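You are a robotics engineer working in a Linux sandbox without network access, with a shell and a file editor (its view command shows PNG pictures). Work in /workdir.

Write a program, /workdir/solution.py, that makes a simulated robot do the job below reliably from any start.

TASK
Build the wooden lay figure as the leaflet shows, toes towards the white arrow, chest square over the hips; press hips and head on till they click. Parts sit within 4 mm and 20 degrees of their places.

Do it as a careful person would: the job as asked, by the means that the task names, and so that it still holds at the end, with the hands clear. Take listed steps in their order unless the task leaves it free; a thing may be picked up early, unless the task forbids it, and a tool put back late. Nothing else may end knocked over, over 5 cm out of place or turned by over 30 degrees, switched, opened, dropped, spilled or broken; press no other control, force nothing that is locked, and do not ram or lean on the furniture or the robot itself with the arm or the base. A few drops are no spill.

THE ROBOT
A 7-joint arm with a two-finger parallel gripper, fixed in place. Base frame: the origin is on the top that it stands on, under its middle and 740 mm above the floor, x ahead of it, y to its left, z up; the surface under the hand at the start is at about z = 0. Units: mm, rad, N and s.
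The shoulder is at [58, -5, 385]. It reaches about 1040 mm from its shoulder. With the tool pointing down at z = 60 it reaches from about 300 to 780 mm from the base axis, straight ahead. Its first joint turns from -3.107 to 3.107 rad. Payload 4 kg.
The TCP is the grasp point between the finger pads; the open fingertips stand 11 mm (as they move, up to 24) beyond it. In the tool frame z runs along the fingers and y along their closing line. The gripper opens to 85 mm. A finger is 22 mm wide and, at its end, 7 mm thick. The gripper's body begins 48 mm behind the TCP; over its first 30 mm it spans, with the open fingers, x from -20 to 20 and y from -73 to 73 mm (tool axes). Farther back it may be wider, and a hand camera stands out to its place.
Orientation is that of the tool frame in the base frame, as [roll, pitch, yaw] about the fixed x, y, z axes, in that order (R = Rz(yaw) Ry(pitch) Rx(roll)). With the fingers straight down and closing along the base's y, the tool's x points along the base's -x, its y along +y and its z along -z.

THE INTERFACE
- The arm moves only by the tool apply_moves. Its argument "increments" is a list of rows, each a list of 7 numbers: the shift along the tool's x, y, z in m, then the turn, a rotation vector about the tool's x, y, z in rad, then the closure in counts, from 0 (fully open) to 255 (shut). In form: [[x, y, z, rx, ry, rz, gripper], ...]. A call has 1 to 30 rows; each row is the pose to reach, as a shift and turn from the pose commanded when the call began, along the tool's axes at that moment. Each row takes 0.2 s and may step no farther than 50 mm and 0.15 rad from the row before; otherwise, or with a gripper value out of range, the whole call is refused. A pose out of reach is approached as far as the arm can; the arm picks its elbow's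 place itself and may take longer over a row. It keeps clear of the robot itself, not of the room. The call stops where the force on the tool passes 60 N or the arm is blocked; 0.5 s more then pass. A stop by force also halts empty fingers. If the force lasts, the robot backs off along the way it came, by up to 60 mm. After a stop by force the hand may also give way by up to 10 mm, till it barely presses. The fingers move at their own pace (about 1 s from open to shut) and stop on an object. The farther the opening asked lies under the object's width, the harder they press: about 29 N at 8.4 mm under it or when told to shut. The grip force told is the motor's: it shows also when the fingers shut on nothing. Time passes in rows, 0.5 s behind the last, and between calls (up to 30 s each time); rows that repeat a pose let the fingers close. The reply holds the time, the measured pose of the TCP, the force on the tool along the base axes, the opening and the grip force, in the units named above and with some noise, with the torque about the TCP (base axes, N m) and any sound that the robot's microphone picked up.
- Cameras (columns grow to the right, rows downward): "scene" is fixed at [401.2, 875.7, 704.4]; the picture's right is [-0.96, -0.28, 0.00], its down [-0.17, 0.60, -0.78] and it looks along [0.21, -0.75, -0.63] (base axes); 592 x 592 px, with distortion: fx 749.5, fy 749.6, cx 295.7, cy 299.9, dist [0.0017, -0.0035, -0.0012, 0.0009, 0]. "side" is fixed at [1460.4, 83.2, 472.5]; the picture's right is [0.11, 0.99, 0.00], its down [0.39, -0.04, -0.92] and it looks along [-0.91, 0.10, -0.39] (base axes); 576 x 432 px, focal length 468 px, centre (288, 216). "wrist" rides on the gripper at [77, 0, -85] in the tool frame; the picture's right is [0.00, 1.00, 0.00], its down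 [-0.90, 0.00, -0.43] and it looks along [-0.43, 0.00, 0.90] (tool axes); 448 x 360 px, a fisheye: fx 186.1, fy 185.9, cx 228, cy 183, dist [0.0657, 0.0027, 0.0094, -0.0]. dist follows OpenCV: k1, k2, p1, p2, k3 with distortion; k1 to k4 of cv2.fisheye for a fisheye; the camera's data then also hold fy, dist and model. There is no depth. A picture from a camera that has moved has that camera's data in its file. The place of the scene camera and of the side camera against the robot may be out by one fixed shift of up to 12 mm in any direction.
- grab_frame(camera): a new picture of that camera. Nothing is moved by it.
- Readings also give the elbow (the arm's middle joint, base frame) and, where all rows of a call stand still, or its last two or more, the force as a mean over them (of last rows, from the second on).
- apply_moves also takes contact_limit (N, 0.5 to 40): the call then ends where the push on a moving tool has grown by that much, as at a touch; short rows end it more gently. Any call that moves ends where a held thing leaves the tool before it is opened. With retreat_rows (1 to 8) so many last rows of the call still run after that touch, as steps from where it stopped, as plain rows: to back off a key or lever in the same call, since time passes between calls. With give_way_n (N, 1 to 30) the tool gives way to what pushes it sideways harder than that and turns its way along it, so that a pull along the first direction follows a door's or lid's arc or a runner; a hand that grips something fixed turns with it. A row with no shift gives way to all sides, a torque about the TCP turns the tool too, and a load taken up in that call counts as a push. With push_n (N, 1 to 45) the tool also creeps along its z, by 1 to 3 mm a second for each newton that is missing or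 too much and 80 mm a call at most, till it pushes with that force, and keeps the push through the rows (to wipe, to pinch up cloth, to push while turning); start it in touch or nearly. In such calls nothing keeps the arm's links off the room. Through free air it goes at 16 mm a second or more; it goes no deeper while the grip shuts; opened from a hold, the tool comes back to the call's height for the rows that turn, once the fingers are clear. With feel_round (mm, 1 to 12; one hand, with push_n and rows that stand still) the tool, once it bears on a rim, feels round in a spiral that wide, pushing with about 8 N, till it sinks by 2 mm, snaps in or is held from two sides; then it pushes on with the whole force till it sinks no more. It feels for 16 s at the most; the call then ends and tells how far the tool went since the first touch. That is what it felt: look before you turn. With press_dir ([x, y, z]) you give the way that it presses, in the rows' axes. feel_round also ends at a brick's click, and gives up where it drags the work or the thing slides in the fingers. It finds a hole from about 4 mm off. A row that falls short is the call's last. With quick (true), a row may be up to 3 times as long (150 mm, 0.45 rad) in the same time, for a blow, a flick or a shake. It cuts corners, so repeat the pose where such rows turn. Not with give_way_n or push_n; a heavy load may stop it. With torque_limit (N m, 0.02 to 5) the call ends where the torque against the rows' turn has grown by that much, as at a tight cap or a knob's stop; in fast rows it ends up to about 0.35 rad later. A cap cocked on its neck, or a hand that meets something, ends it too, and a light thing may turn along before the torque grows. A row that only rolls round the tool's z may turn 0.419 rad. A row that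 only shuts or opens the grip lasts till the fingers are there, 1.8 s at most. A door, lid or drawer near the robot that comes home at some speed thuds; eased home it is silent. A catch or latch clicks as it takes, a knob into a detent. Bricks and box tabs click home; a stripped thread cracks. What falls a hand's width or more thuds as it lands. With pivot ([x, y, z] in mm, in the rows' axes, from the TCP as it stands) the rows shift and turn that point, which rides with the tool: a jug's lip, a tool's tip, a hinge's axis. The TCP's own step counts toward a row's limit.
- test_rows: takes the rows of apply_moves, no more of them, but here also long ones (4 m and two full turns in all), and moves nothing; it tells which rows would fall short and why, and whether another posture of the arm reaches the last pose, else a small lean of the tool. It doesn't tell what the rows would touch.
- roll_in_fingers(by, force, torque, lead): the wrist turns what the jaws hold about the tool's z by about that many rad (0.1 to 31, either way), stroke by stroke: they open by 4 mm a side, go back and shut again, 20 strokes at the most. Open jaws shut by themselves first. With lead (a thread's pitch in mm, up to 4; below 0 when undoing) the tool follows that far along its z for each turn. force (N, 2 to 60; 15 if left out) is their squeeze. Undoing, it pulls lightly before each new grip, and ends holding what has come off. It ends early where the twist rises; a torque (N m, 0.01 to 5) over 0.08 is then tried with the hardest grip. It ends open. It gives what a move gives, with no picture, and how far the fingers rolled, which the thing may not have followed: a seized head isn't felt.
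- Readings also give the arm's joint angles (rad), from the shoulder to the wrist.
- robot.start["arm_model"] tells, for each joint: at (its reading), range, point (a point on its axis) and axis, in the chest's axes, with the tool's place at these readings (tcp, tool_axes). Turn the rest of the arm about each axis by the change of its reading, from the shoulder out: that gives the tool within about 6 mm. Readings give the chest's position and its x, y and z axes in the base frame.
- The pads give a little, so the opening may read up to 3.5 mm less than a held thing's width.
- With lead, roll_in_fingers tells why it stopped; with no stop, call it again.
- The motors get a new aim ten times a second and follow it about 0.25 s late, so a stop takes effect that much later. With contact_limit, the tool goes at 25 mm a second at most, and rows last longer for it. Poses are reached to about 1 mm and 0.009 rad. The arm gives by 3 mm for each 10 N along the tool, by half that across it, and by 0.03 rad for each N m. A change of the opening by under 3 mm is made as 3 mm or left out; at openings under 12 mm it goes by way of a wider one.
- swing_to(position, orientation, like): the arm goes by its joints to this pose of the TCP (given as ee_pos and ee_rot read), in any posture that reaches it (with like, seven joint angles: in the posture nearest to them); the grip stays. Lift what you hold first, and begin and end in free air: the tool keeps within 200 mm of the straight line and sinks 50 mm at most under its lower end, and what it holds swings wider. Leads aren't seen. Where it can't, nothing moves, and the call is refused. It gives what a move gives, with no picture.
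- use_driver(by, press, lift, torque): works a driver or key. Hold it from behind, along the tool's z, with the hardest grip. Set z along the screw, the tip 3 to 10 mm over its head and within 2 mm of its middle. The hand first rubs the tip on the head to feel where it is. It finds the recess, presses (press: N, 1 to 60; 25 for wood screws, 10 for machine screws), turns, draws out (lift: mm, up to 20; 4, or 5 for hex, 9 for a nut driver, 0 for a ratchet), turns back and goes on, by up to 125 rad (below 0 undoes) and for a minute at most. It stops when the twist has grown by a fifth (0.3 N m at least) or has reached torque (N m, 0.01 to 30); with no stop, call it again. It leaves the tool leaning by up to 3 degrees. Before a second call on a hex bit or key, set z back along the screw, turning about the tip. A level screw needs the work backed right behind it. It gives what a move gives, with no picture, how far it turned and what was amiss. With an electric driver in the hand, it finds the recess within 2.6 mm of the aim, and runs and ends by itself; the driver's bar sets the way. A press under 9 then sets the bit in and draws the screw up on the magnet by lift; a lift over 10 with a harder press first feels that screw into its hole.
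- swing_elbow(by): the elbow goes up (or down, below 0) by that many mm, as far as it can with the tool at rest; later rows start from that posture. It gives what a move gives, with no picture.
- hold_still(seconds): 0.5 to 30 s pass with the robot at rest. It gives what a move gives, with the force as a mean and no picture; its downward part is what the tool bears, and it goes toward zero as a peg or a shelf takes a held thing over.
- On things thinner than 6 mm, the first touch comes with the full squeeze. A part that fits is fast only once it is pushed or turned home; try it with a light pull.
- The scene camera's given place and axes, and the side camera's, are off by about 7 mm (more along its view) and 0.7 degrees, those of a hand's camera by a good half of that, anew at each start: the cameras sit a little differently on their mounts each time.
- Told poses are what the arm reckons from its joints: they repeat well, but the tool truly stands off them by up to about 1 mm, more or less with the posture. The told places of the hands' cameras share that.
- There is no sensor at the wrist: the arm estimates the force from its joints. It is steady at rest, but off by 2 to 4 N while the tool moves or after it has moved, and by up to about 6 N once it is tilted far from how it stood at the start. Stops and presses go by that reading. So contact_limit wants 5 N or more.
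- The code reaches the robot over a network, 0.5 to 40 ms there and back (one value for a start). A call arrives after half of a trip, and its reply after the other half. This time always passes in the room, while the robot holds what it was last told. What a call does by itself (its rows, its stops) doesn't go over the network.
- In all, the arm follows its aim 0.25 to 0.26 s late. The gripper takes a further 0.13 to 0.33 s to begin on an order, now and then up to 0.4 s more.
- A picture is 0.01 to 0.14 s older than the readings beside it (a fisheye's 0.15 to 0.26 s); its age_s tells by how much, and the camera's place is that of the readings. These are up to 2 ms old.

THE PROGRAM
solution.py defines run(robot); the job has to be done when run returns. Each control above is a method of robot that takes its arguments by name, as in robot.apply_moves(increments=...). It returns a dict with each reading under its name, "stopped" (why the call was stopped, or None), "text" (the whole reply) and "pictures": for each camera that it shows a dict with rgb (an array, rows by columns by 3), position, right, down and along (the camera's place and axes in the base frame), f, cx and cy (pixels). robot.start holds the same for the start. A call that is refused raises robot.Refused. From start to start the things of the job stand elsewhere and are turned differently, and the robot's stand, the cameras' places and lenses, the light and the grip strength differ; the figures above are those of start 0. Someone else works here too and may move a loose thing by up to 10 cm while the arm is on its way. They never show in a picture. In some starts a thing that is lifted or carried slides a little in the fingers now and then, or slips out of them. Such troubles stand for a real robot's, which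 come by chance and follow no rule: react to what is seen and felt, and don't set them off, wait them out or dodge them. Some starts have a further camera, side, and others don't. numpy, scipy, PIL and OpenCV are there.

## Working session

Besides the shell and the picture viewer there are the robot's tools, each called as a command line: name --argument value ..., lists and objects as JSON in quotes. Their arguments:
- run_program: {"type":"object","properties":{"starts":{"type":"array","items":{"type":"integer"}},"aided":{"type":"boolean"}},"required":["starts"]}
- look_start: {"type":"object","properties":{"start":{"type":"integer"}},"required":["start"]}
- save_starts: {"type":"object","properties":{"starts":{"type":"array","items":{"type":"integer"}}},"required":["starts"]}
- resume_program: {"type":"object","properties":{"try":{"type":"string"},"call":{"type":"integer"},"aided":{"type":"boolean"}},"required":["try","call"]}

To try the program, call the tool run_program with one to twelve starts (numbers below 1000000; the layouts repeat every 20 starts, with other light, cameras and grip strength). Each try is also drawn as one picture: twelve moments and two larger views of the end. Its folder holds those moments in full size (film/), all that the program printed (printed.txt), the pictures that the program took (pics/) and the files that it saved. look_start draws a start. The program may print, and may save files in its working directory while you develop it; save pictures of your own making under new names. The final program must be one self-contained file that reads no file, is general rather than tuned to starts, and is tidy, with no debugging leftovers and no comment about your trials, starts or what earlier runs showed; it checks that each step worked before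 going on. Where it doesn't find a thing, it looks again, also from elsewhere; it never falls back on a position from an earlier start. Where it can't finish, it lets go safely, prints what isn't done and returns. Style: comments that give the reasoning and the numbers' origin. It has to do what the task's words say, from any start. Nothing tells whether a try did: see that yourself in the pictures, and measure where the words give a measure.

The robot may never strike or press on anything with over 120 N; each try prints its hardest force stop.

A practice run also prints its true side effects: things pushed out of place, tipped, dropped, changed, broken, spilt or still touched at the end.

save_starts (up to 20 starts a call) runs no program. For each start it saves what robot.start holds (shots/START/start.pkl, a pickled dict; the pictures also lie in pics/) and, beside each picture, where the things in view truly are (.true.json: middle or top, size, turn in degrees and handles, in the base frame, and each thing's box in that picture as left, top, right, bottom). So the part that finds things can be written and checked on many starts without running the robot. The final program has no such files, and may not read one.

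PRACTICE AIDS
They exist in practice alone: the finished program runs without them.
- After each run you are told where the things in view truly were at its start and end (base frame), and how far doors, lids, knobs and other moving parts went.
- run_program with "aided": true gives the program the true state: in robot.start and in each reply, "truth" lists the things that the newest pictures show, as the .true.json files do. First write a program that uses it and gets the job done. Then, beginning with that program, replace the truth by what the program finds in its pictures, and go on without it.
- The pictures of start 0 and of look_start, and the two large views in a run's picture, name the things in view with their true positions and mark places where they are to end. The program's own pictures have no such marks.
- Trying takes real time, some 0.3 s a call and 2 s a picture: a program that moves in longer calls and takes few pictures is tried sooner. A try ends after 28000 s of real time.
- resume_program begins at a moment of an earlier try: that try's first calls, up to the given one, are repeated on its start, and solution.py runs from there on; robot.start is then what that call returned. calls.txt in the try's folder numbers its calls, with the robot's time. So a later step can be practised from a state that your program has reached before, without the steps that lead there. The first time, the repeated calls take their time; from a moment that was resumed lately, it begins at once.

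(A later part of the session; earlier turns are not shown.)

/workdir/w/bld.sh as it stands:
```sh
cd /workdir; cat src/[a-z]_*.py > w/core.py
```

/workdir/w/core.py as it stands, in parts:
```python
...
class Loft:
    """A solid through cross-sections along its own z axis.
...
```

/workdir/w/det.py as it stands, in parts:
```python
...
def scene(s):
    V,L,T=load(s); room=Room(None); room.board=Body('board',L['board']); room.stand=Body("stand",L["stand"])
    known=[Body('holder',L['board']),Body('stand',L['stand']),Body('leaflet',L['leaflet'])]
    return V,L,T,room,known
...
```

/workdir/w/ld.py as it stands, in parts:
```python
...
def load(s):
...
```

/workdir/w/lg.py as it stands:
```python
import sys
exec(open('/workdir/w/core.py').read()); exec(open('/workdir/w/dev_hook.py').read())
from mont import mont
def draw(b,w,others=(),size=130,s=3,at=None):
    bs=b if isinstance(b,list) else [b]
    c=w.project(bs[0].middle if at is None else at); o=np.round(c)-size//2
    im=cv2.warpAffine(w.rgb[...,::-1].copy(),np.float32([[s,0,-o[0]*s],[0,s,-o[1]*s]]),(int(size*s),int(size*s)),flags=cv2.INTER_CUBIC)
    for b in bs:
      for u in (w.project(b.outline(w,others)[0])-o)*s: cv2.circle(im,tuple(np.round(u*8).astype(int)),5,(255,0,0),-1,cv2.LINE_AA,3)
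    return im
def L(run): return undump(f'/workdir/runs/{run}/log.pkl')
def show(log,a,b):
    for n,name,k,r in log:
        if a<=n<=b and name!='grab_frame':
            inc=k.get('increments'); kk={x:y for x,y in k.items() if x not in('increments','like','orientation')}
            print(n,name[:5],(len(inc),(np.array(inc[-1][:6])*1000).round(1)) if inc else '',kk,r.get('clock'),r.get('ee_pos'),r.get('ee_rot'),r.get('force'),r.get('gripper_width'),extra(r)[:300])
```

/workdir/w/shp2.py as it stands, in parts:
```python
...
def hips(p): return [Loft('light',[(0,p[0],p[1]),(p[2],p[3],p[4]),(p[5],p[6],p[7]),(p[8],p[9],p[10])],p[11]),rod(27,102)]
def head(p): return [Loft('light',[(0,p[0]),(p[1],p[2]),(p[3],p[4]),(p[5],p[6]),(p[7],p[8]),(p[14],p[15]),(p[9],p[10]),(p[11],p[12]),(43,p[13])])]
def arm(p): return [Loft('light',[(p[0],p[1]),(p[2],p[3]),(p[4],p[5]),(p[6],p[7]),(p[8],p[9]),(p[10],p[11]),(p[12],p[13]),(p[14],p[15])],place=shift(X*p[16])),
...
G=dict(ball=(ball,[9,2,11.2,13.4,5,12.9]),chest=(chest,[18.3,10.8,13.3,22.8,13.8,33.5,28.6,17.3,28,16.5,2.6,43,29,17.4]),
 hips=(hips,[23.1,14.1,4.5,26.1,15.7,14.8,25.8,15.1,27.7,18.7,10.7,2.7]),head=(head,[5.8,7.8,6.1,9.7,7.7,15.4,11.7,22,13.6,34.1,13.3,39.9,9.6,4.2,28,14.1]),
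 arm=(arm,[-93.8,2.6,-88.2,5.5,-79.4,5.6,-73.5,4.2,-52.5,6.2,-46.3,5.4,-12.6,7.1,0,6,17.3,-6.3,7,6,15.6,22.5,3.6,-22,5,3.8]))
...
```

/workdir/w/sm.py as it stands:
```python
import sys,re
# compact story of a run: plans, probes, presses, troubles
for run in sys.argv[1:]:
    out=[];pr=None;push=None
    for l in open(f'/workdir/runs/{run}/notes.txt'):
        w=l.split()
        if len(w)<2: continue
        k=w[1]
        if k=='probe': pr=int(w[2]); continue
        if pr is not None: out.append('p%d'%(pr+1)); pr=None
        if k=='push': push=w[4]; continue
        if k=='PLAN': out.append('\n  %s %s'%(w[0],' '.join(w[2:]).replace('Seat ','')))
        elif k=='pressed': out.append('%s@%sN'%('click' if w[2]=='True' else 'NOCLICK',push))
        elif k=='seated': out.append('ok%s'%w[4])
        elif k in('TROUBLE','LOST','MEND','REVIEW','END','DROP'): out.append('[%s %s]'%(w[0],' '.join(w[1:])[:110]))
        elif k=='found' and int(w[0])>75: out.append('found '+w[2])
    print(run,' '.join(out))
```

```bash
cd /workdir; cut -c1-170 runs/014_start39/notes.txt | grep -v "  push\| probe" | head -150
```

```text
59 found chest 0.99 [688.51 125.23  34.01] [-0. -0.  1.]
59 found hips 0.97 [ 735.39 -197.09   11.6 ] [ 0.01 -0.99 -0.13]
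59 found shin 0.98 [752.81  70.73  40.46] [ 0. -0.  1.]
59 found shin 0.95 [565.78 -73.67  40.44] [0. 0. 1.]
59 found thigh 0.99 [697.6  -60.71  37.28] [ 0. -0.  1.]
59 found thigh 0.91 [603.67 292.4   28.32] [-0.02  0.    1.  ]
59 found head 0.94 [390.47 367.1   21.46] [0.   0.98 0.21]
59 found arm 0.99 [476.37 372.21  15.74] [0.02 1.   0.03]
59 found arm 0.94 [541.92 369.04   7.05] [0.01 1.   0.02]
59 found ball 1.0 [738.66 -38.36  17.1 ] [-0.01 -0.03  1.  ]
59 PLAN shin Seat c0.3(0.1 0.2) L22,22 d0 o30-18
76 take shin 3 0.98 [ 0.08 -0.24  0.12] [-0.08 -0.03 -0.  ]
78  at False [-0.54 -0.19  0.01] [ 0.02  0.09 -0.06]
80  width 18.0 18.2 22.9 [-0.64 -0.09 -0.09] [ 0.02  0.09 -0.06]
83  hold 0.96 52.0 [0.1  0.71 0.05] [ 0.13 -0.29  0.19] 18.0
96  hold 0.96 53.0 [ 0.17 -0.25 -0.05] [ 0.22  0.06 -0.12] 18.0
96  follow 3 0.87 269.0 [-0.25  0.05  0.89] [-0.01  0.02  0.14]
101  down False [ 0.29 -0.49  0.32] [1.0, 1.8, 0.8] 
112  follow 3 0.9 486.0 [ 0.06 -0.09 -0.7 ] [ 0.   -0.01  0.14]
112  seated shin 3 0.96 170.0 [-0.09 -0.43 -0.  ] [-0.02  0.01 -1.17]
112 PLAN shin Place c0.4(0.0 0.0) L7,7 d0 o30-18
128 take shin 3 0.96 [-0.19 -0.28 -0.73] [ 0.07 -0.06  0.06]
130  at False [-0.44 -0.27 -0.76] [-0.02 -0.02  0.17]
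132  width 18.0 18.2 21.1 [-0.14 -0.27  0.44] [-0.02 -0.02  0.17]
135  hold 0.97 73.0 [0.42 0.02 0.19] [ 0.19  0.09 -0.26] 18.0
141  hold 0.96 72.0 [-0.01  0.08 -0.03] [ 0.19 -0.03 -0.  ] 18.0
142  parked True [ 0.08 -0.67  1.41] [ 0.23 -0.13  0.12]
144 PLAN shin Seat c0.5(0.1 0.4) L30,30 d2 o30-18
158 take shin 3 0.99 [-0.04 -0.24  0.08] [ 0.04 -0.25  0.02]
160  at False [-0.3   0.6  -0.39] [-0.01  0.14  0.12]
162  width 17.6 18.2 22.0 [0.2  0.   0.61] [-0.01  0.14  0.12]
165  hold 0.99 87.0 [ 0.31 -0.27 -0.17] [ 0.03  0.39 -0.11] 17.6
178  hold 0.97 87.0 [ 0.23 -0.37 -0.04] [0.5  0.13 0.5 ] 17.6
178  follow 3 0.98 496.0 [ 0.29 -0.3  -0.3 ] [ 0.02 -0.02 -0.01]
183  down False [-0.49  0.25  2.36] [1.8, -0.6, -0.9] 
188  follow 1 0.97 208.0 [ 0.39 -0.58 -0.1 ] [-0.01  0.01 -0.05]
188  seated shin 1 0.98 80.0 [-0.66  0.45 -0.01] [0.01 0.05 2.64]
188 PLAN thigh Seat c0.0(0.0 0.0) L0,0 d0 o34-22
204 take thigh 3 1.0 [ 0.44 -0.24  0.22] [ 0.13 -0.32  0.  ]
206  at False [-0.52 -0.11  0.05] [-0.09 -0.08  0.06]
208  width 22.0 22.0 28.6 [-0.52 -0.11  0.05] [-0.09 -0.08  0.06]
211  hold 0.99 68.0 [ 0.12 -0.06  0.02] [ 0.58 -0.01  0.  ] 22.0
222  hold 1.0 63.0 [-0.04 -0.01 -0.14] [-0.68 -0.06 -0.  ] 22.0
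222  follow 3 0.92 581.0 [-0.79  0.53  0.7 ] [-0.    0.02  0.33]
227  down False [-0.03 -0.12  1.05] [2.1, 0.5, -1.1] 
238  follow 3 0.91 645.0 [ 0.17  0.13 -0.16] [0.01 0.01 0.22]
238  seated thigh 3 0.97 148.0 [-0.15 -0.19 -0.03] [0.01 0.15 0.  ]
238 PLAN thigh Seat c0.0(0.0 0.0) L1,0 d0 o34-22
254 take thigh 3 0.92 [ 0.36 -0.26  0.06] [-0.33 -0.2   0.  ]
256  at False [-0.42 -0.14 -0.37] [-0.04  0.26 -0.1 ]
258  width 22.0 22.0 23.7 [-0.32 -0.14  0.03] [-0.08  0.21 -0.1 ]
261  hold 0.9 62.0 [-0.18  0.73  0.13] [ 0.03 -0.33 -0.  ] 22.0
273  hold 0.9 60.0 [-0.35 -0.01 -0.1 ] [-0.67 -0.46 -0.01] 22.0
273  follow 3 0.97 597.0 [-0.34  0.04 -0.02] [-0.02 -0.   -0.23]
278  down False [-0.47 -0.09 -0.01] [2.0, 2.0, -0.2] 
289  follow 3 0.93 679.0 [ 0.38 -0.17 -0.55] [ 0.02 -0.   -0.01]
289  seated thigh 3 1.0 87.0 [-0.93  0.37 -0.  ] [-0.    0.06  0.  ]
289 PLAN hips Seat c3.2(1.7 1.5) L37,59 d0 o64-52
304 take hips 3 0.97 [-0.34  0.42 -1.25] [-0.63  6.7  -0.79]
306  at False [ 0.11 -0.78 -0.33] [ 0.22  0.02 -0.13]
308  width 51.9 52.2 24.0 [ 0.41  0.32 -0.23] [ 0.22  0.02 -0.13]
311  hold 0.95 75.0 [-0.43 -0.6   0.51] [0.23 0.55 0.12] 51.9
327  hold 0.94 76.0 [ 0.01  0.37 -0.42] [-0.48 -0.78 -0.15] 51.9
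327  follow 3 0.92 150.0 [-0.42 -0.02 -0.15] [-0.01  0.01  0.03]
338  pressed True [0.36 0.32 0.37] [-1.1, -1.6, -0.8]
349  follow 3 0.92 474.0 [0.28 0.13 0.51] [ 0.   -0.    0.09]
349  seated hips 3 0.99 159.0 [-0.03  0.17  0.01] [ 0.06 -0.19 -0.2 ]
349 PLAN ball Seat c1.2(0.8 0.4) L5,7 d4 o38-26
367 take ball 3 1.0 [-0.15 -0.09 -0.08] [ 0.52  0.58 -0.03]
369  at False [0.5  0.19 0.47] [-0.32 -0.01  0.05]
371  width 26.4 26.0 24.1 [ 0.3  -0.31  0.26] [ 0.06 -0.03  0.07]
374  hold 1.0 48.0 [ 0.44  0.42 -0.05] [-0.12  0.91 -0.01] 26.4
386  hold 0.98 47.0 [ 0.3  -0.   -0.21] [0.48 0.58 0.05] 26.4
386  follow 3 0.98 399.0 [ 0.46 -0.06  0.01] [-0.   -0.02 -0.01]
386   refine hips 1.0 117.0 [-0.16 -0.05  0.  ] [-0.06  0.15  0.33]
391  down False [-0.01  0.21  4.05] [1.6, 2.0, 0.7] 
396  follow 1 0.97 146.0 [-0.11  0.06 -0.34] [-0.    0.02 -0.01]
396   ways [1. 1.]
396  seated ball 1 1.0 13.0 [-0.32 -0.09 -0.  ] [0. 0. 0.]
396 PLAN chest Seat c0.0(0.0 0.0) L0,0 d0 o47-35
413 take chest 3 1.0 [ 0.54 -0.07  0.36] [ 0.16 -0.58  0.15]
415  at False [-0.15 -0.05 -0.47] [-0.01  0.08  0.04]
417  width 34.3 34.6 27.9 [-0.05 -0.05 -0.37] [ 0.   -0.05  0.04]
420  hold 0.97 75.0 [ 0.18 -0.12 -0.26] [ 0.3  -0.17  0.19] 34.3
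431  hold 1.0 75.0 [ 0.27  0.48 -0.23] [-0.37  0.1  -0.11] 34.3
431  follow 3 0.96 435.0 [-0.1   0.18  0.13] [ 0.01 -0.01 -0.1 ]
431   refine hips 0.96 102.0 [-0.06 -0.13 -0.  ] [-0.04  0.02  0.24]
436  down False [-0.14 -0.5   1.11] [3.1, -0.1, 0.3] 
447  follow 3 0.98 424.0 [-0.02  0.09 -0.32] [-0.    0.02  0.06]
447  seated chest 3 0.99 226.0 [-0.51  0.04  0.02] [-0.02 -0.09 -0.06]
447 PLAN arm Place c4.3(0.8 0.2) L2,1 d0 o40-28
463 take arm 3 0.98 [ 0.25  0.12 -0.17] [-0.17  1.72 -0.2 ]
465  at False [ 0.22 -0.02 -0.36] [ 0.09  0.22 -0.13]
467  width 29.7 28.0 27.0 [ 0.12 -0.02 -0.06] [ 0.09  0.22 -0.13]
470  hold 0.91 193.0 [ 0.24 -0.67 -0.42] [-0.33 -0.36 -1.95] 29.7
475  hold 0.95 204.0 [0.22 0.2  0.09] [-0.21 -0.13 -0.14] 29.7
476  parked True [-0.23 -0.1   0.34] [-0.13 -0.06  0.21]
478 PLAN arm Seat c3.3(2.0 1.3) L58,30 d12 o40-28
493 take arm 3 0.96 [-0.46  1.16  1.13] [ 0.23 -0.03  0.83]
495  at False [-0.21  0.82  0.67] [ 0.24 -0.01 -0.1 ]
497  width 27.9 28.0 28.2 [-0.21  0.82  0.67] [ 0.24 -0.02 -0.22]
500  hold 1.0 118.0 [ 0.68  0.58 -0.21] [ 0.41 -0.79 -0.27] 27.9
510  hold 0.94 120.0 [ 0.16 -0.09  0.05] [0.22 0.04 0.03] 27.9
510  follow 2 0.95 517.0 [0.31 0.28 0.28] [ 0.01  0.02 -0.3 ]
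510   refine chest 1.0 152.0 [-0.27  0.11  0.  ] [ 0.12  0.26 -0.52]
518  down False [ 0.31 -0.49 12.54] [-0.9, 1.2, -1.9] 
529  follow 3 0.96 750.0 [-0.2  -0.24  0.4 ] [0.02 0.01 0.07]
529   ways [0.95 0.88 0.62 0.57 0.52]
529  seated arm 3 0.95 242.0 [1.25 0.67 0.02] [-0.56 -0.47  0.56]
529 PLAN arm Seat c1.8(1.4 0.3) L8,7 d4 o23-11
540  follow 3 0.91 560.0 [ 0.34 -0.36 -0.55] [-0.02 -0.01  0.5 ]
540   refine arm 0.85 118.0 [-0.61  0.58  0.01] [0.41 0.38 0.49]
542  at False [ 0.64  0.45 -0.84] [0.11 0.15 0.12]
544  width 14.1 11.4 28.5 [ 0.34  0.45 -0.24] [0.11 0.15 0.12]
547  hold 0.85 53.0 [1.15 0.4  0.75] [-0.94 -0.46 -0.07] 14.1
549 TROUBLE there is no clear way for the arm
551  hold 0.91 55.0 [0.18 0.13 0.06] [-0.38  0.77  0.18] 14.1
557  hold 0.87 56.0 [0.13 0.04 0.04] [-0.01  0.66  0.29] 14.1
557  follow 1 0.97 142.0 [0.17 0.34 0.66] [-0.04 -0.   -0.81]
557   refine chest 1.0 70.0 [0. 0. 0.] [-0.  0. -0.]
562  down False [0.47 0.01 5.56] [2.6, 0.4, 1.6] 
573  follow 3 0.94 429.0 [-0.23  0.06 -1.28] [-0.    0.02  0.09]
573   ways [0.78 0.55 0.32 0.21 0.18 0.81 0.62 0.6  0.25 0.15]
573  seated arm 3 0.78 111.0 [0.48 1.89 0.01] [-0.15 -0.02  3.65]
573 PLAN arm Seat c1.8(1.5 0.3) L7,7 d4 o23-11
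584  follow 3 0.91 565.0 [ 0.02 -0.06  0.37] [-0.01 -0.   -0.24]
584   refine arm 0.79 120.0 [-0.09 -0.17  0.01] [ 0.11  0.04 -2.56]
586  at False [ 0.62  0.26 -0.05] [-0.02  0.18  0.06]
588  width 14.1 11.4 28.5 [ 0.62  0.16 -0.15] [-0.02  0.18  0.06]
591  hold 0.79 59.0 [-0.11  0.57 -0.15] [-0.85  0.11  0.38] 14.1
599  hold 0.41 54.0 [ 0.56 -0.15 -1.02] [ 0.09 -1.77  0.45] 14.1
599  follow 1 0.91 146.0 [-0.33  0.03  0.57] [ 0.01 -0.02 -1.21]
599   refine chest 0.99 70.0 [0. 0. 0.] [0. 0. 0.]
604  down False [ 0.38 -0.37  5.76] [1.7, 1.2, 2.0] 
615  follow 3 0.91 442.0 [ 0.17  0.22 -1.15] [-0.03  0.05 -1.04]
615   ways [0.82 0.4  0.38 0.19 0.21 0.79 0.67 0.74 0.22 0.15]
615  seated arm 3 0.82 116.0 [ 1.2  -0.12  0.01] [ 0.01  0.08 -0.96]
615 PLAN arm Seat c4.6(2.7 2.0) L51,37 d12 o36-28
630 take arm 2 0.98 [ 0.18 -0.04 -0.23] [-1.45  2.78  0.21]
632  at False [ 0.31 -0.12  0.52] [-0.07 -0.27  0.05]
634  width 28.4 28.0 24.0 [-0.29  0.08 -0.28] [0.01 0.06 0.06]
637  hold 0.97 131.0 [ 0.52  0.07 -0.42] [ 0.74  0.76 -0.72] 28.4
647  hold 0.98 125.0 [ 0.38 -0.13 -0.2 ] [ 0.05 -0.07 -0.09] 28.4
647  follow 2 0.88 679.0 [-0.09  0.18  1.42] [ 0.05 -0.06  1.01]
647   refine chest 1.0 122.0 [ 0.01 -0.27 -0.  ] [-0.09 -0.17 -0.35]
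652  down False [-0.09  0.71 13.22] [0.0, 0.7, -1.4] 
663  follow 3 0.91 1041.0 [-0.1  -0.04 -0.1 ] [-0.02 -0.02  1.19]
663   ways [0.96 0.81 0.61 0.58 0.51]
663  seated arm 3 0.96 275.0 [1.26 1.06 0.04] [-0.67 -0.6  -0.55]
663 PLAN head Seat c1.0(0.3 0.7) L3,74 d0 o40-28
```

```bash
cd /workdir; cp -r src bak/src_014; python - <<'E'
import re
s=open('w/shp2.py').read()
s=s.replace("def head(p): return [Loft('light',[(0,p[0]),(p[1],p[2]),(p[3],p[4]),","def head(p): return [Loft('light',[(0,p[0]),(p[16],p[17]),(p[1],p[2]),(p[3],p[4]),")
s=s.replace("head=(head,[5.8,7.8,6.1,9.7,7.7,15.4,11.7,22,13.6,34.1,13.3,39.9,9.6,4.2,28,14.1])","head=(head,[5.6,8.3,6.3,10.2,7.4,15.4,10.9,22.5,13.3,34,13.3,40.4,9.1,3.7,28,14,6.5,6.8])")
open('w/shp2.py','w').write(s)
E
sh w/bld.sh; cd w; time python shp2.py head
```

```text
head 7 [5.8, 8.3, 5.6, 10.6, 6.9, 15.1, 10.7, 22.9, 13.3, 34.1, 13.3, 40.7, 8.9, 3.5, 27.9, 14.0, 6.2, 6.7]
[0.9  0.97 0.78 0.82 0.8  0.91 0.9 ]
[0.92 0.98 0.76 0.84 0.85 0.94 0.9 ]
real	0m8.774s
user	0m8.776s
sys	0m1.049s
```

View /workdir/w/sh_head.png

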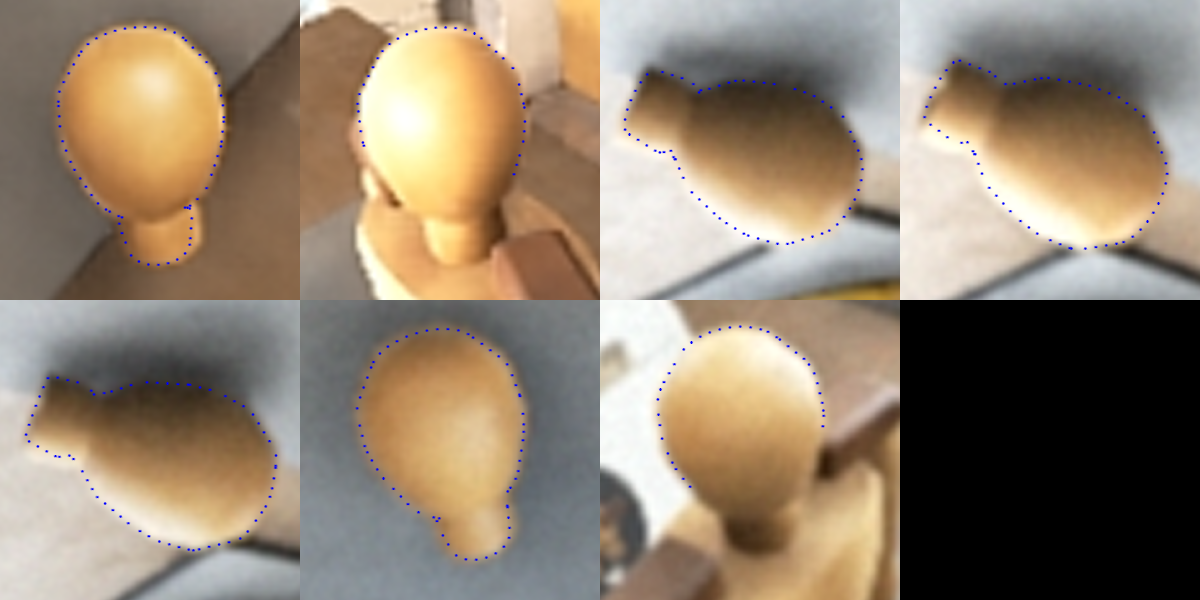

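```bash
cd /workdir; python - <<'E'
import json,glob,collections
S=collections.defaultdict(list)
for f in sorted(glob.glob('shots/*/pics/*scene.true.json')):
    d=json.load(open(f))
    t=d if isinstance(d,list) else d.get('things',d)
    for x in t:
        if 'head' in x['name'] or 'hips' in x['name']: S[x['name']].append(x)
for k,v in S.items():
    print(k)
    for x in v[:20]: print('  ',{a:b for a,b in x.items() if a not in('name','box')})
E
cut -c1-170 runs/014_start39/notes.txt | tail -n +150 | grep -v "  push" | tail -60 | head -70
```

```text
figure hips
   {'centre': [877.0, 12.0, 15.0], 'size': [52.0, 31.0, 102.0], 'yaw': 58.0, 'tilt': 105, 'foot_top_z': [-14.0, 44.0]}
   {'centre': [372.0, 148.0, 16.0], 'size': [52.0, 31.0, 102.0], 'yaw': -99.0, 'tilt': 103, 'foot_top_z': [-11.0, 43.0]}
   {'centre': [386.0, 200.0, 19.0], 'size': [52.0, 31.0, 102.0], 'yaw': 144.0, 'tilt': 99, 'foot_top_z': [-6.0, 43.0]}
   {'centre': [355.0, 269.0, 19.0], 'size': [52.0, 31.0, 102.0], 'yaw': 107.0, 'tilt': 99, 'foot_top_z': [-6.0, 43.0]}
   {'centre': [650.0, -154.0, 15.0], 'size': [52.0, 31.0, 102.0], 'yaw': 35.0, 'tilt': 105, 'foot_top_z': [-14.0, 43.0]}
   {'centre': [597.0, -63.0, 23.0], 'size': [52.0, 31.0, 102.0], 'yaw': -140.0, 'tilt': 93, 'foot_top_z': [4.0, 42.0]}
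   {'centre': [528.0, 114.0, 19.0], 'size': [52.0, 31.0, 102.0], 'yaw': 7.0, 'tilt': 99, 'foot_top_z': [-6.0, 43.0]}
   {'centre': [371.0, 198.0, 14.0], 'size': [52.0, 31.0, 102.0], 'yaw': 97.0, 'tilt': 93, 'foot_top_z': [-6.0, 33.0]}
   {'centre': [620.0, 229.0, 14.0], 'size': [52.0, 31.0, 102.0], 'yaw': -107.0, 'tilt': 93, 'foot_top_z': [-5.0, 32.0]}
   {'centre': [636.0, 23.0, 15.0], 'size': [52.0, 31.0, 102.0], 'yaw': 52.0, 'tilt': 105, 'foot_top_z': [-14.0, 44.0]}
   {'centre': [851.0, 82.0, 14.0], 'size': [52.0, 31.0, 102.0], 'yaw': 112.0, 'tilt': 104, 'foot_top_z': [-17.0, 46.0]}
   {'centre': [735.0, -195.0, 14.0], 'size': [52.0, 31.0, 102.0], 'yaw': -130.0, 'tilt': 93, 'foot_top_z': [-7.0, 34.0]}
   {'centre': [485.0, 243.0, 19.0], 'size': [52.0, 31.0, 102.0], 'yaw': -134.0, 'tilt': 99, 'foot_top_z': [-6.0, 43.0]}
   {'centre': [626.0, 99.0, 16.0], 'size': [52.0, 31.0, 102.0], 'yaw': -6.0, 'tilt': 96, 'foot_top_z': [-15.0, 47.0]}
   {'centre': [733.0, -12.0, 19.0], 'size': [52.0, 31.0, 102.0], 'yaw': -130.0, 'tilt': 99, 'foot_top_z': [-6.0, 43.0]}
   {'centre': [747.0, -271.0, 15.0], 'size': [52.0, 31.0, 102.0], 'yaw': 71.0, 'tilt': 105, 'foot_top_z': [-14.0, 44.0]}
   {'centre': [347.0, 2.0, 15.0], 'size': [52.0, 31.0, 102.0], 'yaw': -168.0, 'tilt': 105, 'foot_top_z': [-14.0, 44.0]}
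   {'centre': [663.0, 174.0, 11.0], 'size': [52.0, 31.0, 102.0], 'yaw': 46.0, 'tilt': 101, 'foot_top_z': [-21.0, 43.0]}
   {'centre': [347.0, -48.0, 17.0], 'size': [52.0, 31.0, 102.0], 'yaw': -116.0, 'tilt': 92, 'foot_top_z': [-8.0, 42.0]}
   {'centre': [602.0, 18.0, 16.0], 'size': [52.0, 31.0, 102.0], 'yaw': 92.0, 'tilt': 103, 'foot_top_z': [-12.0, 43.0]}
figure head
   {'centre': [335.0, 343.0, 14.0], 'size': [28.0, 28.0, 43.0], 'yaw': -179.0, 'tilt': 96, 'foot_top_z': [-5.0, 34.0]}
   {'centre': [500.0, 585.0, 21.0], 'size': [28.0, 28.0, 43.0], 'yaw': -151.0, 'tilt': 76, 'foot_top_z': [-1.0, 43.0]}
   {'centre': [501.0, 665.0, 21.0], 'size': [28.0, 28.0, 43.0], 'yaw': -161.0, 'tilt': 76, 'foot_top_z': [-1.0, 43.0]}
   {'centre': [486.0, 707.0, 21.0], 'size': [28.0, 28.0, 43.0], 'yaw': -28.0, 'tilt': 76, 'foot_top_z': [-1.0, 43.0]}
   {'centre': [343.0, 384.0, 12.0], 'size': [28.0, 28.0, 43.0], 'yaw': 10.0, 'tilt': 76, 'foot_top_z': [-10.0, 34.0]}
   {'centre': [319.0, 359.0, 12.0], 'size': [28.0, 28.0, 43.0], 'yaw': 87.0, 'tilt': 76, 'foot_top_z': [-10.0, 34.0]}
   {'centre': [474.0, 662.0, 12.0], 'size': [28.0, 28.0, 43.0], 'yaw': -3.0, 'tilt': 76, 'foot_top_z': [-10.0, 34.0]}
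   {'centre': [520.0, 671.0, 21.0], 'size': [28.0, 28.0, 43.0], 'yaw': 3.0, 'tilt': 76, 'foot_top_z': [-1.0, 43.0]}
   {'centre': [475.0, 633.0, 21.0], 'size': [28.0, 28.0, 43.0], 'yaw': 147.0, 'tilt': 76, 'foot_top_z': [-1.0, 43.0]}
   {'centre': [496.0, 581.0, 21.0], 'size': [28.0, 28.0, 43.0], 'yaw': 27.0, 'tilt': 74, 'foot_top_z': [-2.0, 44.0]}
   {'centre': [365.0, 430.0, 13.0], 'size': [28.0, 28.0, 43.0], 'yaw': -63.0, 'tilt': 76, 'foot_top_z': [-11.0, 37.0]}
   {'centre': [391.0, 368.0, 21.0], 'size': [28.0, 28.0, 43.0], 'yaw': 41.0, 'tilt': 74, 'foot_top_z': [-2.0, 44.0]}
   {'centre': [502.0, 679.0, 21.0], 'size': [28.0, 28.0, 43.0], 'yaw': -36.0, 'tilt': 76, 'foot_top_z': [-1.0, 43.0]}
   {'centre': [506.0, 610.0, 22.0], 'size': [28.0, 28.0, 43.0], 'yaw': -2.0, 'tilt': 76, 'foot_top_z': [1.0, 42.0]}
   {'centre': [318.0, 356.0, 12.0], 'size': [28.0, 28.0, 43.0], 'yaw': 150.0, 'tilt': 77, 'foot_top_z': [-12.0, 37.0]}
   {'centre': [383.0, 221.0, 21.0], 'size': [28.0, 28.0, 43.0], 'yaw': 128.0, 'tilt': 76, 'foot_top_z': [-1.0, 43.0]}
   {'centre': [533.0, 480.0, 21.0], 'size': [28.0, 28.0, 43.0], 'yaw': -65.0, 'tilt': 76, 'foot_top_z': [-1.0, 43.0]}
   {'centre': [486.0, 605.0, 21.0], 'size': [28.0, 28.0, 43.0], 'yaw': 50.0, 'tilt': 76, 'foot_top_z': [-1.0, 43.0]}
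   {'centre': [503.0, 553.0, 21.0], 'size': [28.0, 28.0, 43.0], 'yaw': -12.0, 'tilt': 76, 'foot_top_z': [-1.0, 43.0]}
   {'centre': [496.0, 613.0, 13.0], 'size': [28.0, 28.0, 43.0], 'yaw': 73.0, 'tilt': 76, 'foot_top_z': [-10.0, 36.0]}
712  probe 3 [-0.75  1.3 ] True [ 0.19  0.97 -2.41] [-0.8, 0.5, -0.7]
715  probe 4 [-0.75 -1.3 ] True [-0.41  1.08 -1.81] [-1.2, 0.2, 0.3]
718  probe 5 [0.75 1.3 ] True [ 0.59 -0.02 -2.41] [-2.7, 0.0, -0.4]
721  probe 6 [ 0.75 -1.3 ] True [ 0.19 -1.62 -1.91] [-0.3, 0.9, 1.2]
724  probe 7 [-2.25  1.3 ] True [0.59 2.68 1.09] [-1.0, 0.5, 0.0]
727  probe 8 [-2.25 -1.3 ] True [-0.91  1.68  0.79] [-1.3, 1.2, 0.1]
730  probe 9 [2.25 1.3 ] True [ 0.39 -1.92 -2.21] [-2.2, 0.9, -0.1]
733  probe 10 [ 2.25 -1.3 ] True [-0.01 -2.62 -1.21] [0.4, -0.3, 0.9]
736  probe 11 [-3.  0.] True [-1.01  2.98  0.99] [-0.4, -0.3, -0.6]
739  probe 12 [3. 0.] True [ 0.59 -2.82 -2.31] [-1.2, -0.2, -0.7]
742  probe 13 [0.  2.6] True [2.49 0.17 0.89] [-0.1, -0.5, -0.5]
745  probe 14 [ 0.  -2.6] True [-2.41  0.18  1.09] [-1.0, -0.9, 0.8]
748  probe 15 [-1.5  2.6] True [2.29 1.58 1.09] [-1.5, 0.4, -0.2]
751  probe 16 [-1.5 -2.6] True [-2.61  1.48  1.09] [-2.4, -0.1, 0.1]
754  probe 17 [1.5 2.6] True [ 1.19 -1.92 -1.11] [-3.7, 0.5, -0.3]
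757  probe 18 [ 1.5 -2.6] True [-0.22 -1.22 -1.91] [-0.1, -0.9, -0.2]
759 TROUBLE the head did not find its way in
761  hold 0.92 48.0 [-0.29  0.03 -0.55] [ 0.03 -0.81  0.12] 27.3
771  hold 0.88 48.0 [-0.04 -0.09 -0.2 ] [ 0.03 -0.3   0.11] 27.3
771  follow 3 1.0 27.0 [ 1.57 -0.44 -0.02] [ 0.    0.   -0.29]
771   refine hips 0.0 0.0 [0. 0. 0.] [-0. -0.  0.]
775  probe 0 [0. 0.] True [-0.75 -0.18 -1.22] [-2.6, 0.8, -1.5]
778  probe 1 [-1.5  0. ] True [1.24 1.12 0.67] [-1.4, 1.0, -0.2]
781  probe 2 [1.5 0. ] True [-0.95 -1.48 -1.82] [-1.3, -0.3, -1.8]
784  probe 3 [-0.75  1.3 ] True [1.75 1.02 0.67] [-2.1, -0.6, 0.2]
787  probe 4 [-0.75 -1.3 ] True [-0.75  0.42 -2.32] [-0.4, -0.4, -1.1]
790  probe 5 [0.75 1.3 ] True [-0.05 -0.38 -2.33] [-1.6, 1.8, -0.9]
793  probe 6 [ 0.75 -1.3 ] True [-0.46 -0.38 -2.02] [-1.6, -0.3, 0.3]
796  probe 7 [-2.25  1.3 ] True [1.44 1.52 0.98] [-2.3, 0.6, 0.0]
799  probe 8 [-2.25 -1.3 ] True [-1.06  2.22  0.88] [-1.2, -0.8, 0.2]
802  probe 9 [2.25 1.3 ] True [ 0.25 -1.88 -1.82] [-1.4, 1.5, 1.3]
805  probe 10 [ 2.25 -1.3 ] True [-0.55 -2.88 -2.42] [0.0, -0.2, -1.6]
808  probe 11 [-3.  0.] True [-0.55  3.22  1.38] [-1.4, 0.9, -0.4]
811  probe 12 [3. 0.] True [-0.05 -2.88 -2.52] [-0.2, -0.4, -1.7]
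814  probe 13 [0.  2.6] True [ 3.35 -0.08  1.08] [-0.7, 0.4, -1.0]
817  probe 14 [ 0.  -2.6] True [-2.66  0.32  1.18] [0.1, 0.9, -0.6]
820  probe 15 [-1.5  2.6] True [2.25 1.42 1.28] [-0.5, -0.4, -0.1]
823  probe 16 [-1.5 -2.6] True [-2.45  1.62  1.38] [-2.7, -0.4, -0.9]
826  probe 17 [1.5 2.6] True [ 2.15 -1.88  0.18] [-1.3, -0.4, -0.6]
829  probe 18 [ 1.5 -2.6] True [-2.25 -0.68  1.18] [-0.7, -0.2, 0.3]
831 TROUBLE the head did not find its way in
833  hold 0.92 49.0 [-0.14 -0.04  0.23] [0.09 0.77 0.37] 27.3
843  hold 0.86 50.0 [-0.05 -0.07  0.11] [0.03 0.2  0.13] 27.3
843  follow 3 0.69 29.0 [ 1.78 -0.27  0.14] [-0.    0.   -0.43]
843   refine hips 0.0 0.0 [0. 0. 0.] [-0. -0. -0.]
847  probe 0 [0. 0.] True [-0.68 -0.55 -0.33] [-0.7, 1.9, 0.7]
850  probe 1 [-1.5  0. ] True [0.43 1.85 0.97] [-1.4, 0.1, 0.5]
853  probe 2 [1.5 0. ] True [ 0.13 -1.15 -0.13] [0.2, 0.1, 1.1]
856  probe 3 [-0.75  1.3 ] True [1.72 0.65 0.77] [0.0, 0.3, 0.3]
859  probe 4 [-0.75 -1.3 ] True [-1.68 -0.05 -1.13] [-0.2, 1.1, -1.4]
862  probe 5 [0.75 1.3 ] True [1.22 0.35 0.67] [-0.8, 1.5, 0.7]
865  probe 6 [ 0.75 -1.3 ] True [-1.47 -0.65 -2.03] [-1.1, 1.0, 0.8]
868  probe 7 [-2.25  1.3 ] True [1.32 1.75 0.77] [0.2, -0.4, 2.2]
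871  probe 8 [-2.25 -1.3 ] True [-0.68  2.45  0.77] [-0.2, 0.8, 0.8]
874  probe 9 [2.25 1.3 ] True [ 1.02 -2.65  0.57] [-1.2, 0.2, 1.5]
877  probe 10 [ 2.25 -1.3 ] False [-1.68 -1.56 -2.33] [-0.6, 0.6, 5.0]
883  pressed True [-0.23  0.67  1.07] [-2.7, -0.4, 5.4]
894  follow 3 0.61 385.0 [-1.71  0.33 -0.17] [-0.    0.02 -0.66]
894  follow 3 0.7 395.0 [-2.31 -0.21  0.25] [-0.    0.01 -4.46]
894  seated head 3 0.94 109.0 [-0.   -0.71  0.01] [0.01 0.02 0.  ]
```

```bash
cd /workdir; python w/sm.py 014_start0 014_start1 014_start22 014_start27 014_start30 | cut -c1-220; grep -n "hips" runs/014_start0/notes.txt | head -8; awk '$1>=280' runs/014_start0/notes.txt | cut -c1-130 | head -60
```

```text
014_start0 
  63 shin c0.3(0.1 0.2) L22,22 d0 o30-18 p1 ok0.98 
  113 shin Place c0.5(0.0 0.0) L15,14 d0 o30-18 
  146 shin c0.7(0.1 0.6) L22,22 d0 o30-18 p1 ok0.99 
  194 thigh c0.0(0.0 0.0) L0,0 d0 o34-22 p1 ok0.97 
  247 thigh c0.0(0.0 0.0) L7,7 d0 o34-22 p1 ok0.93 
  296 hips Place c2.9(0.5 0.2) L30,36 d0 o64-52 
  325 hips c2.2(1.2 1.0) L46,52 d0 o64-52 p19 [418 TROUBLE the hips did not find its way in] p19 [490 TROUBLE the hips did not find its way in] p19 [562 TROUBLE the hips did not find its way in] p19 [634 TROUBLE the hips
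014_start1 
  61 shin c0.2(0.1 0.1) L30,29 d0 o30-18 p1 ok0.97 
  109 shin c0.5(0.1 0.4) L22,22 d0 o30-18 p1 ok0.98 
  159 thigh c0.0(0.0 0.0) L0,0 d0 o34-22 p1 ok0.98 
  209 thigh c0.1(0.0 0.0) L15,14 d0 o34-22 p1 ok0.94 
  258 hips Place c1.7(0.1 0.1) L3,6 d0 o64-52 
  286 hips c1.4(0.6 0.8) L46,52 d0 o64-52 p1 click@9.8N ok1.0 
  344 ball c1.0(0.5 0.4) L0,0 d4 o38-26 p2 ok1.0 
  396 chest c0.0(0.0 0.0) L0,0 d0 o47-35 p1 ok1.0 
  446 arm c5.1(1.7 3.5) L13,74 d10 o40-28 p1 ok0.83 
  491 arm c1.7(1.4 0.3) L7,7 d4 o23-11 p2 ok0.35 [547 LOST arm] [547 TROUBLE the arm did not stay in its place] [646 TROUBLE the arm is nowhere to be seen] [741 TROUBLE the arm is nowhere to be seen] [839 TROUBLE the arm
014_start22 
  65 shin c0.4(0.1 0.3) L22,22 d0 o30-18 p1 ok0.95 
  115 shin Place c0.5(0.1 0.0) L6,7 d0 o30-18 
  144 shin c0.4(0.2 0.2) L22,22 d0 o30-18 p1 ok1.0 
  186 thigh c0.0(0.0 0.0) L0,0 d0 o34-22 p1 ok0.99 
  235 thigh c0.0(0.0 0.0) L0,0 d0 o34-22 p1 ok0.92 
  287 hips Place c2.1(0.7 0.0) L4,1 d0 o64-52 
  319 hips c1.4(0.6 0.8) L46,52 d0 o64-52 p1 click@7.2N ok1.0 
  374 ball c1.0(0.8 0.2) L2,37 d0 o34-26 p1 ok0.97 
  426 chest c0.0(0.0 0.0) L7,7 d0 o47-35 p1 ok0.98 
  476 arm Place c4.8(1.3 0.2) L8,8 d0 o40-28 
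  504 arm c3.3(1.8 1.5) L58,30 d12 o40-28 p1 ok0.85 
  556 arm c1.9(1.6 0.3) L0,0 d4 o23-11 p5 ok0.85 [613 MEND arm [1.66 4.08 0.01]] 
  613 c1.6(0.9 0.7) L7,7 d0 o23-11 ok0.84 [643 MEND arm [0.52 3.68 0.02]] 
  643 c1.6(0.9 0.7) L7,7 d0 o23-11 ok0.86 [673 MEND arm [0.43 3.38 0. ]] 
  673 c1.6(0.9 0.7) L7,7 d0 o23-11 ok0.76 
  703 arm Place c6.4(2.6 0.6) L38,38 d0 o20-12 
  736 arm c3.3(1.8 1.5) L58,30 d12 o40-28 p1 ok0.84 
  787 head Place c3.3(2.3 0.2) L43,44 d0 o56-44 [797 TROUBLE the head does not lie as was thought] 
  797 head Place c3.5(2.6 0.3) L45,49 d0 o54-42 [812 TROUBLE the fingers did not get hold of the head] 
  812 head Place c2.8(1.9 0.2) L44,44 d0 o56-44 
  835 head c0.8(0.3 0.5) L8,67 d0 o40-28 p3 click@3.2N ok0.9
014_start27 
  61 shin c0.5(0.1 0.3) L30,30 d2 o30-18 p1 ok0.95 
  103 shin c0.5(0.2 0.3) L23,22 d0 o30-18 p1 ok0.95 
  149 thigh c1.2(0.2 1.0) L4,82 d0 o34-22 p2 ok0.96 [206 MEND thigh [2.43 3.02 0. ]] 
  206 c0.0(0.0 0.0) L0,0 d0 o34-22 [220 TROUBLE the stand is not where it was] [237 MEND thigh [2.45 3.02 0. ]] 
  237 c0.0(0.0 0.0) L0,0 d0 o34-22 ok0.9 
  268 thigh c0.0(0.0 0.0) L7,7 d0 o34-22 p1 ok0.95 
  319 hips Place c3.5(1.8 0.1) L19,6 d0 o64-52 
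  343 hips c1.5(0.7 0.8) L46,52 d0 o64-52 p1 click@7.9N ok0.98 
  402 ball c1.3(0.9 0.4) L3,0 d4 o38-26 p1 ok0.25 [449 LOST ball] [449 TROUBLE the ball did not stay in its place] found ball 
  469 chest Place c0.0(0.0 0.0) L7,7 d0 o47-35 [486 LOST ball] [486 TROUBLE the chest does not lie as was thought] [577 TROUBLE the ball is nowhere to be seen] found ball 
  591 chest Place c0.2(0.2 0.0) L7,7 d0 o47-35 
  622 arm Place c2.3(2.1 0.2) L2,1 d0 o24-12 [634 LOST ball] [634 TROUBLE the arm does not lie as was thought] found ball 
  689 arm Place c2.5(2.3 0.2) L1,1 d0 o24-12 [711 TROUBLE there is no clear way for the arm]
014_start30 
  61 shin Place c2.1(0.5 0.0) L2,1 d0 o30-18 
  90 shin c1.6(1.2 0.5) L58,30 d0 o30-18 p1 ok0.99 
  138 shin c0.4(0.1 0.3) L29,29 d0 o30-18 p1 ok0.97 
  185 thigh c0.0(0.0 0.0) L0,0 d0 o34-22 [209 TROUBLE a swing ended early (the held thing left the tool; the commanded pose is now the measured one)] [211 LOST thigh] [211 TROUBLE the thigh slipped out of the fingers] fo
  228 thigh c0.2(0.1 0.1) L22,22 d0 o34-22 p1 ok0.91 
  277 chest Place c0.0(0.0 0.0) L0,0 d0 o47-35 [291 LOST chest] [291 TROUBLE the chest does not lie as was thought] found chest 
  304 thigh Place c5.4(2.4 0.4) L16,15 d0 o68-56 
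  335 thigh c2.3(1.7 0.6) L54,30 d4 o34-22 [342 LOST thigh] [342 TROUBLE something has been moved] found thigh 
  358 thigh Place c1.5(0.8 0.6) L23,60 d0 o34-22 [381 TROUBLE a swing ended early (the held thing left the tool; the commanded pose is now the measured one)] [383 LOST thigh] [383 TROUBLE the thigh slipped out of the fin
2:63 found hips 1.0 [876.56  11.55  15.19] [ 0.   -0.97 -0.25]
63:296 PLAN hips Place c2.9(0.5 0.2) L30,36 d0 o64-52
64:310 take hips 3 0.99 [-0.33  0.43  0.52] [ 1.55 -1.6  -0.67]
70:325 PLAN hips Seat c2.2(1.2 1.0) L46,52 d0 o64-52
71:338 take hips 2 0.94 [ 1.54 -3.67  1.58] [ 0.14 -4.31  0.92]
96:418 TROUBLE the hips did not find its way in
119:490 TROUBLE the hips did not find its way in
142:562 TROUBLE the hips did not find its way in
280  hold 0.79 52.0 [-0.13 -0.13 -0.52] [-0.01  0.68  0.01] 21.6
280  follow 3 0.98 547.0 [-0.19 -0.05 -0.12] [-0.01  0.01  0.1 ]
284  probe 0 [0. 0.] False [-0.04 -0.32 -4.26] [0.6, -0.3, 1.0]
285  down False [ 0.36 -0.12  0.24] [0.7, 0.1, 1.5] 
296  follow 3 0.96 649.0 [ 0.22 -0.09 -0.88] [0.   0.03 0.2 ]
296  seated thigh 3 0.93 75.0 [-1.09  0.35 -0.  ] [-0.03  0.03 -0.  ]
296 PLAN hips Place c2.9(0.5 0.2) L30,36 d0 o64-52
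310 take hips 3 0.99 [-0.33  0.43  0.52] [ 1.55 -1.6  -0.67]
312  at False [ 0.12 -0.28  0.02] [-0.03  0.23 -0.02]
314  width 52.0 52.2 20.9 [ 0.02 -0.28  0.02] [-0.02  0.23 -0.08]
317  hold 0.51 97.0 [ 1.5  -0.04 -1.67] [ 1.33 -0.79  0.83] 52.0
322  hold 0.53 97.0 [ 0.14 -0.08 -0.24] [-0.8  1.  -0.1] 52.0
323  parked True [ 0.15 -0.01  2.36] [-0.18 -0.01 -0.36]
325 PLAN hips Seat c2.2(1.2 1.0) L46,52 d0 o64-52
338 take hips 2 0.94 [ 1.54 -3.67  1.58] [ 0.14 -4.31  0.92]
340  at False [ 0.11  0.78 -0.36] [-0.27  0.08  0.15]
342  width 52.0 52.2 27.9 [ 0.11 -0.22 -0.26] [-0.27  0.08  0.15]
345  hold 0.9 63.0 [0.4 0.6 1.1] [ 0.07 -0.49 -0.07] 52.0
358  hold 0.92 61.0 [ 0.02 -0.19 -0.14] [ 0.33  0.08 -0.42] 51.6
358  follow 3 0.98 1011.0 [-0.26  0.48  0.78] [ 0.01 -0.01 -0.19]
362  probe 0 [0. 0.] True [ 0.36 -0.35 -0.37] [0.3, -1.5, 1.2]
365  probe 1 [-1.5  0. ] True [-0.15  0.15 -0.28] [1.1, -0.8, 1.1]
368  probe 2 [1.5 0. ] True [ 0.36 -0.05 -0.17] [1.3, -1.2, 1.0]
371  probe 3 [-0.75  1.3 ] True [-0.44  0.45 -0.28] [4.1, -0.5, 2.5]
374  probe 4 [-0.75 -1.3 ] True [ 1.96 -2.55  1.23] [0.9, -0.2, 1.0]
377  probe 5 [0.75 1.3 ] True [-0.96  2.47  0.92] [1.0, -1.5, 0.1]
380  probe 6 [ 0.75 -1.3 ] True [ 1.56 -0.55  0.43] [0.6, -1.8, 0.4]
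383  probe 7 [-2.25  1.3 ] True [-1.93 -0.97  1.13] [0.9, -0.6, 1.0]
386  probe 8 [-2.25 -1.3 ] True [-1.36 -2.33  1.53] [-0.2, -0.8, 0.9]
389  probe 9 [2.25 1.3 ] True [1.06 2.55 0.82] [-0.6, -1.7, 0.6]
392  probe 10 [ 2.25 -1.3 ] True [2.77 0.73 0.73] [1.0, -0.7, 0.8]
395  probe 11 [-3.  0.] True [-2.16 -1.83  1.12] [1.2, -1.7, 1.0]
398  probe 12 [3. 0.] True [1.76 1.75 0.73] [-0.5, -2.0, 1.0]
401  probe 13 [0.  2.6] True [-1.32  0.93  1.02] [1.9, -0.5, 0.9]
404  probe 14 [ 0.  -2.6] True [ 1.14 -1.33  1.13] [-0.1, -0.7, 0.9]
407  probe 15 [-1.5  2.6] True [-3.15  0.55  1.13] [0.6, -1.7, 2.4]
410  probe 16 [-1.5 -2.6] True [ 1.08 -2.97  1.13] [0.6, -1.2, 1.4]
413  probe 17 [1.5 2.6] True [-0.66  2.87  1.03] [1.1, -1.2, 1.6]
416  probe 18 [ 1.5 -2.6] True [ 3.15 -0.35  0.62] [0.2, 0.4, 1.4]
418 TROUBLE the hips did not find its way in
420  hold 0.97 62.0 [-0.03  0.33 -0.14] [-0.21 -0.05  0.37] 51.6
430  hold 0.97 58.0 [0.05 0.12 0.06] [ 0.03 -0.24  0.07] 51.6
430  follow 3 0.98 1006.0 [-0.   -0.32  0.2 ] [ 0.02 -0.01 -0.12]
434  probe 0 [0. 0.] True [ 0.4   0.46 -0.61] [0.7, -2.1, 1.5]
437  probe 1 [-1.5  0. ] True [-0.6  -1.64  0.88] [1.4, -1.1, 1.1]
440  probe 2 [1.5 0. ] True [ 0.4   0.56 -0.51] [1.7, -1.7, 1.1]
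443  probe 3 [-0.75  1.3 ] True [-0.4   0.96 -0.51] [3.1, -0.5, 2.1]
446  probe 4 [-0.75 -1.3 ] True [-0.2  -1.54  0.89] [1.0, -1.2, 0.2]
449  probe 5 [0.75 1.3 ] True [-0.81  1.68 -0.01] [1.0, -1.7, 1.7]
452  probe 6 [ 0.75 -1.3 ] True [ 1.3  -0.34  0.79] [0.8, -0.7, 0.8]
455  probe 7 [-2.25  1.3 ] True [-2.29 -0.96  0.89] [0.7, -1.3, 0.6]
458  probe 8 [-2.25 -1.3 ] True [-0.41 -1.82  0.89] [1.7, -2.0, 0.1]
461  probe 9 [2.25 1.3 ] True [0.6  2.06 0.39] [1.1, -2.2, 0.7]
464  probe 10 [ 2.25 -1.3 ] True [2.61 0.74 0.49] [1.8, -1.0, 1.2]
467  probe 11 [-3.  0.] True [-2.51 -1.92  1.09] [1.2, -1.1, 0.7]
470  probe 12 [3. 0.] True [2.2  2.16 0.19] [0.7, -2.0, 1.4]
473  probe 13 [0.  2.6] True [-1.59  1.74  0.89] [2.2, -1.1, 1.8]
476  probe 14 [ 0.  -2.6] True [ 1.29 -1.62  0.59] [0.5, -1.5, 0.9]
479  probe 15 [-1.5  2.6] True [-2.7   0.56  0.79] [1.0, -0.9, 0.6]
482  probe 16 [-1.5 -2.6] True [ 1.61 -3.66  0.89] [0.8, -0.1, 1.0]
```

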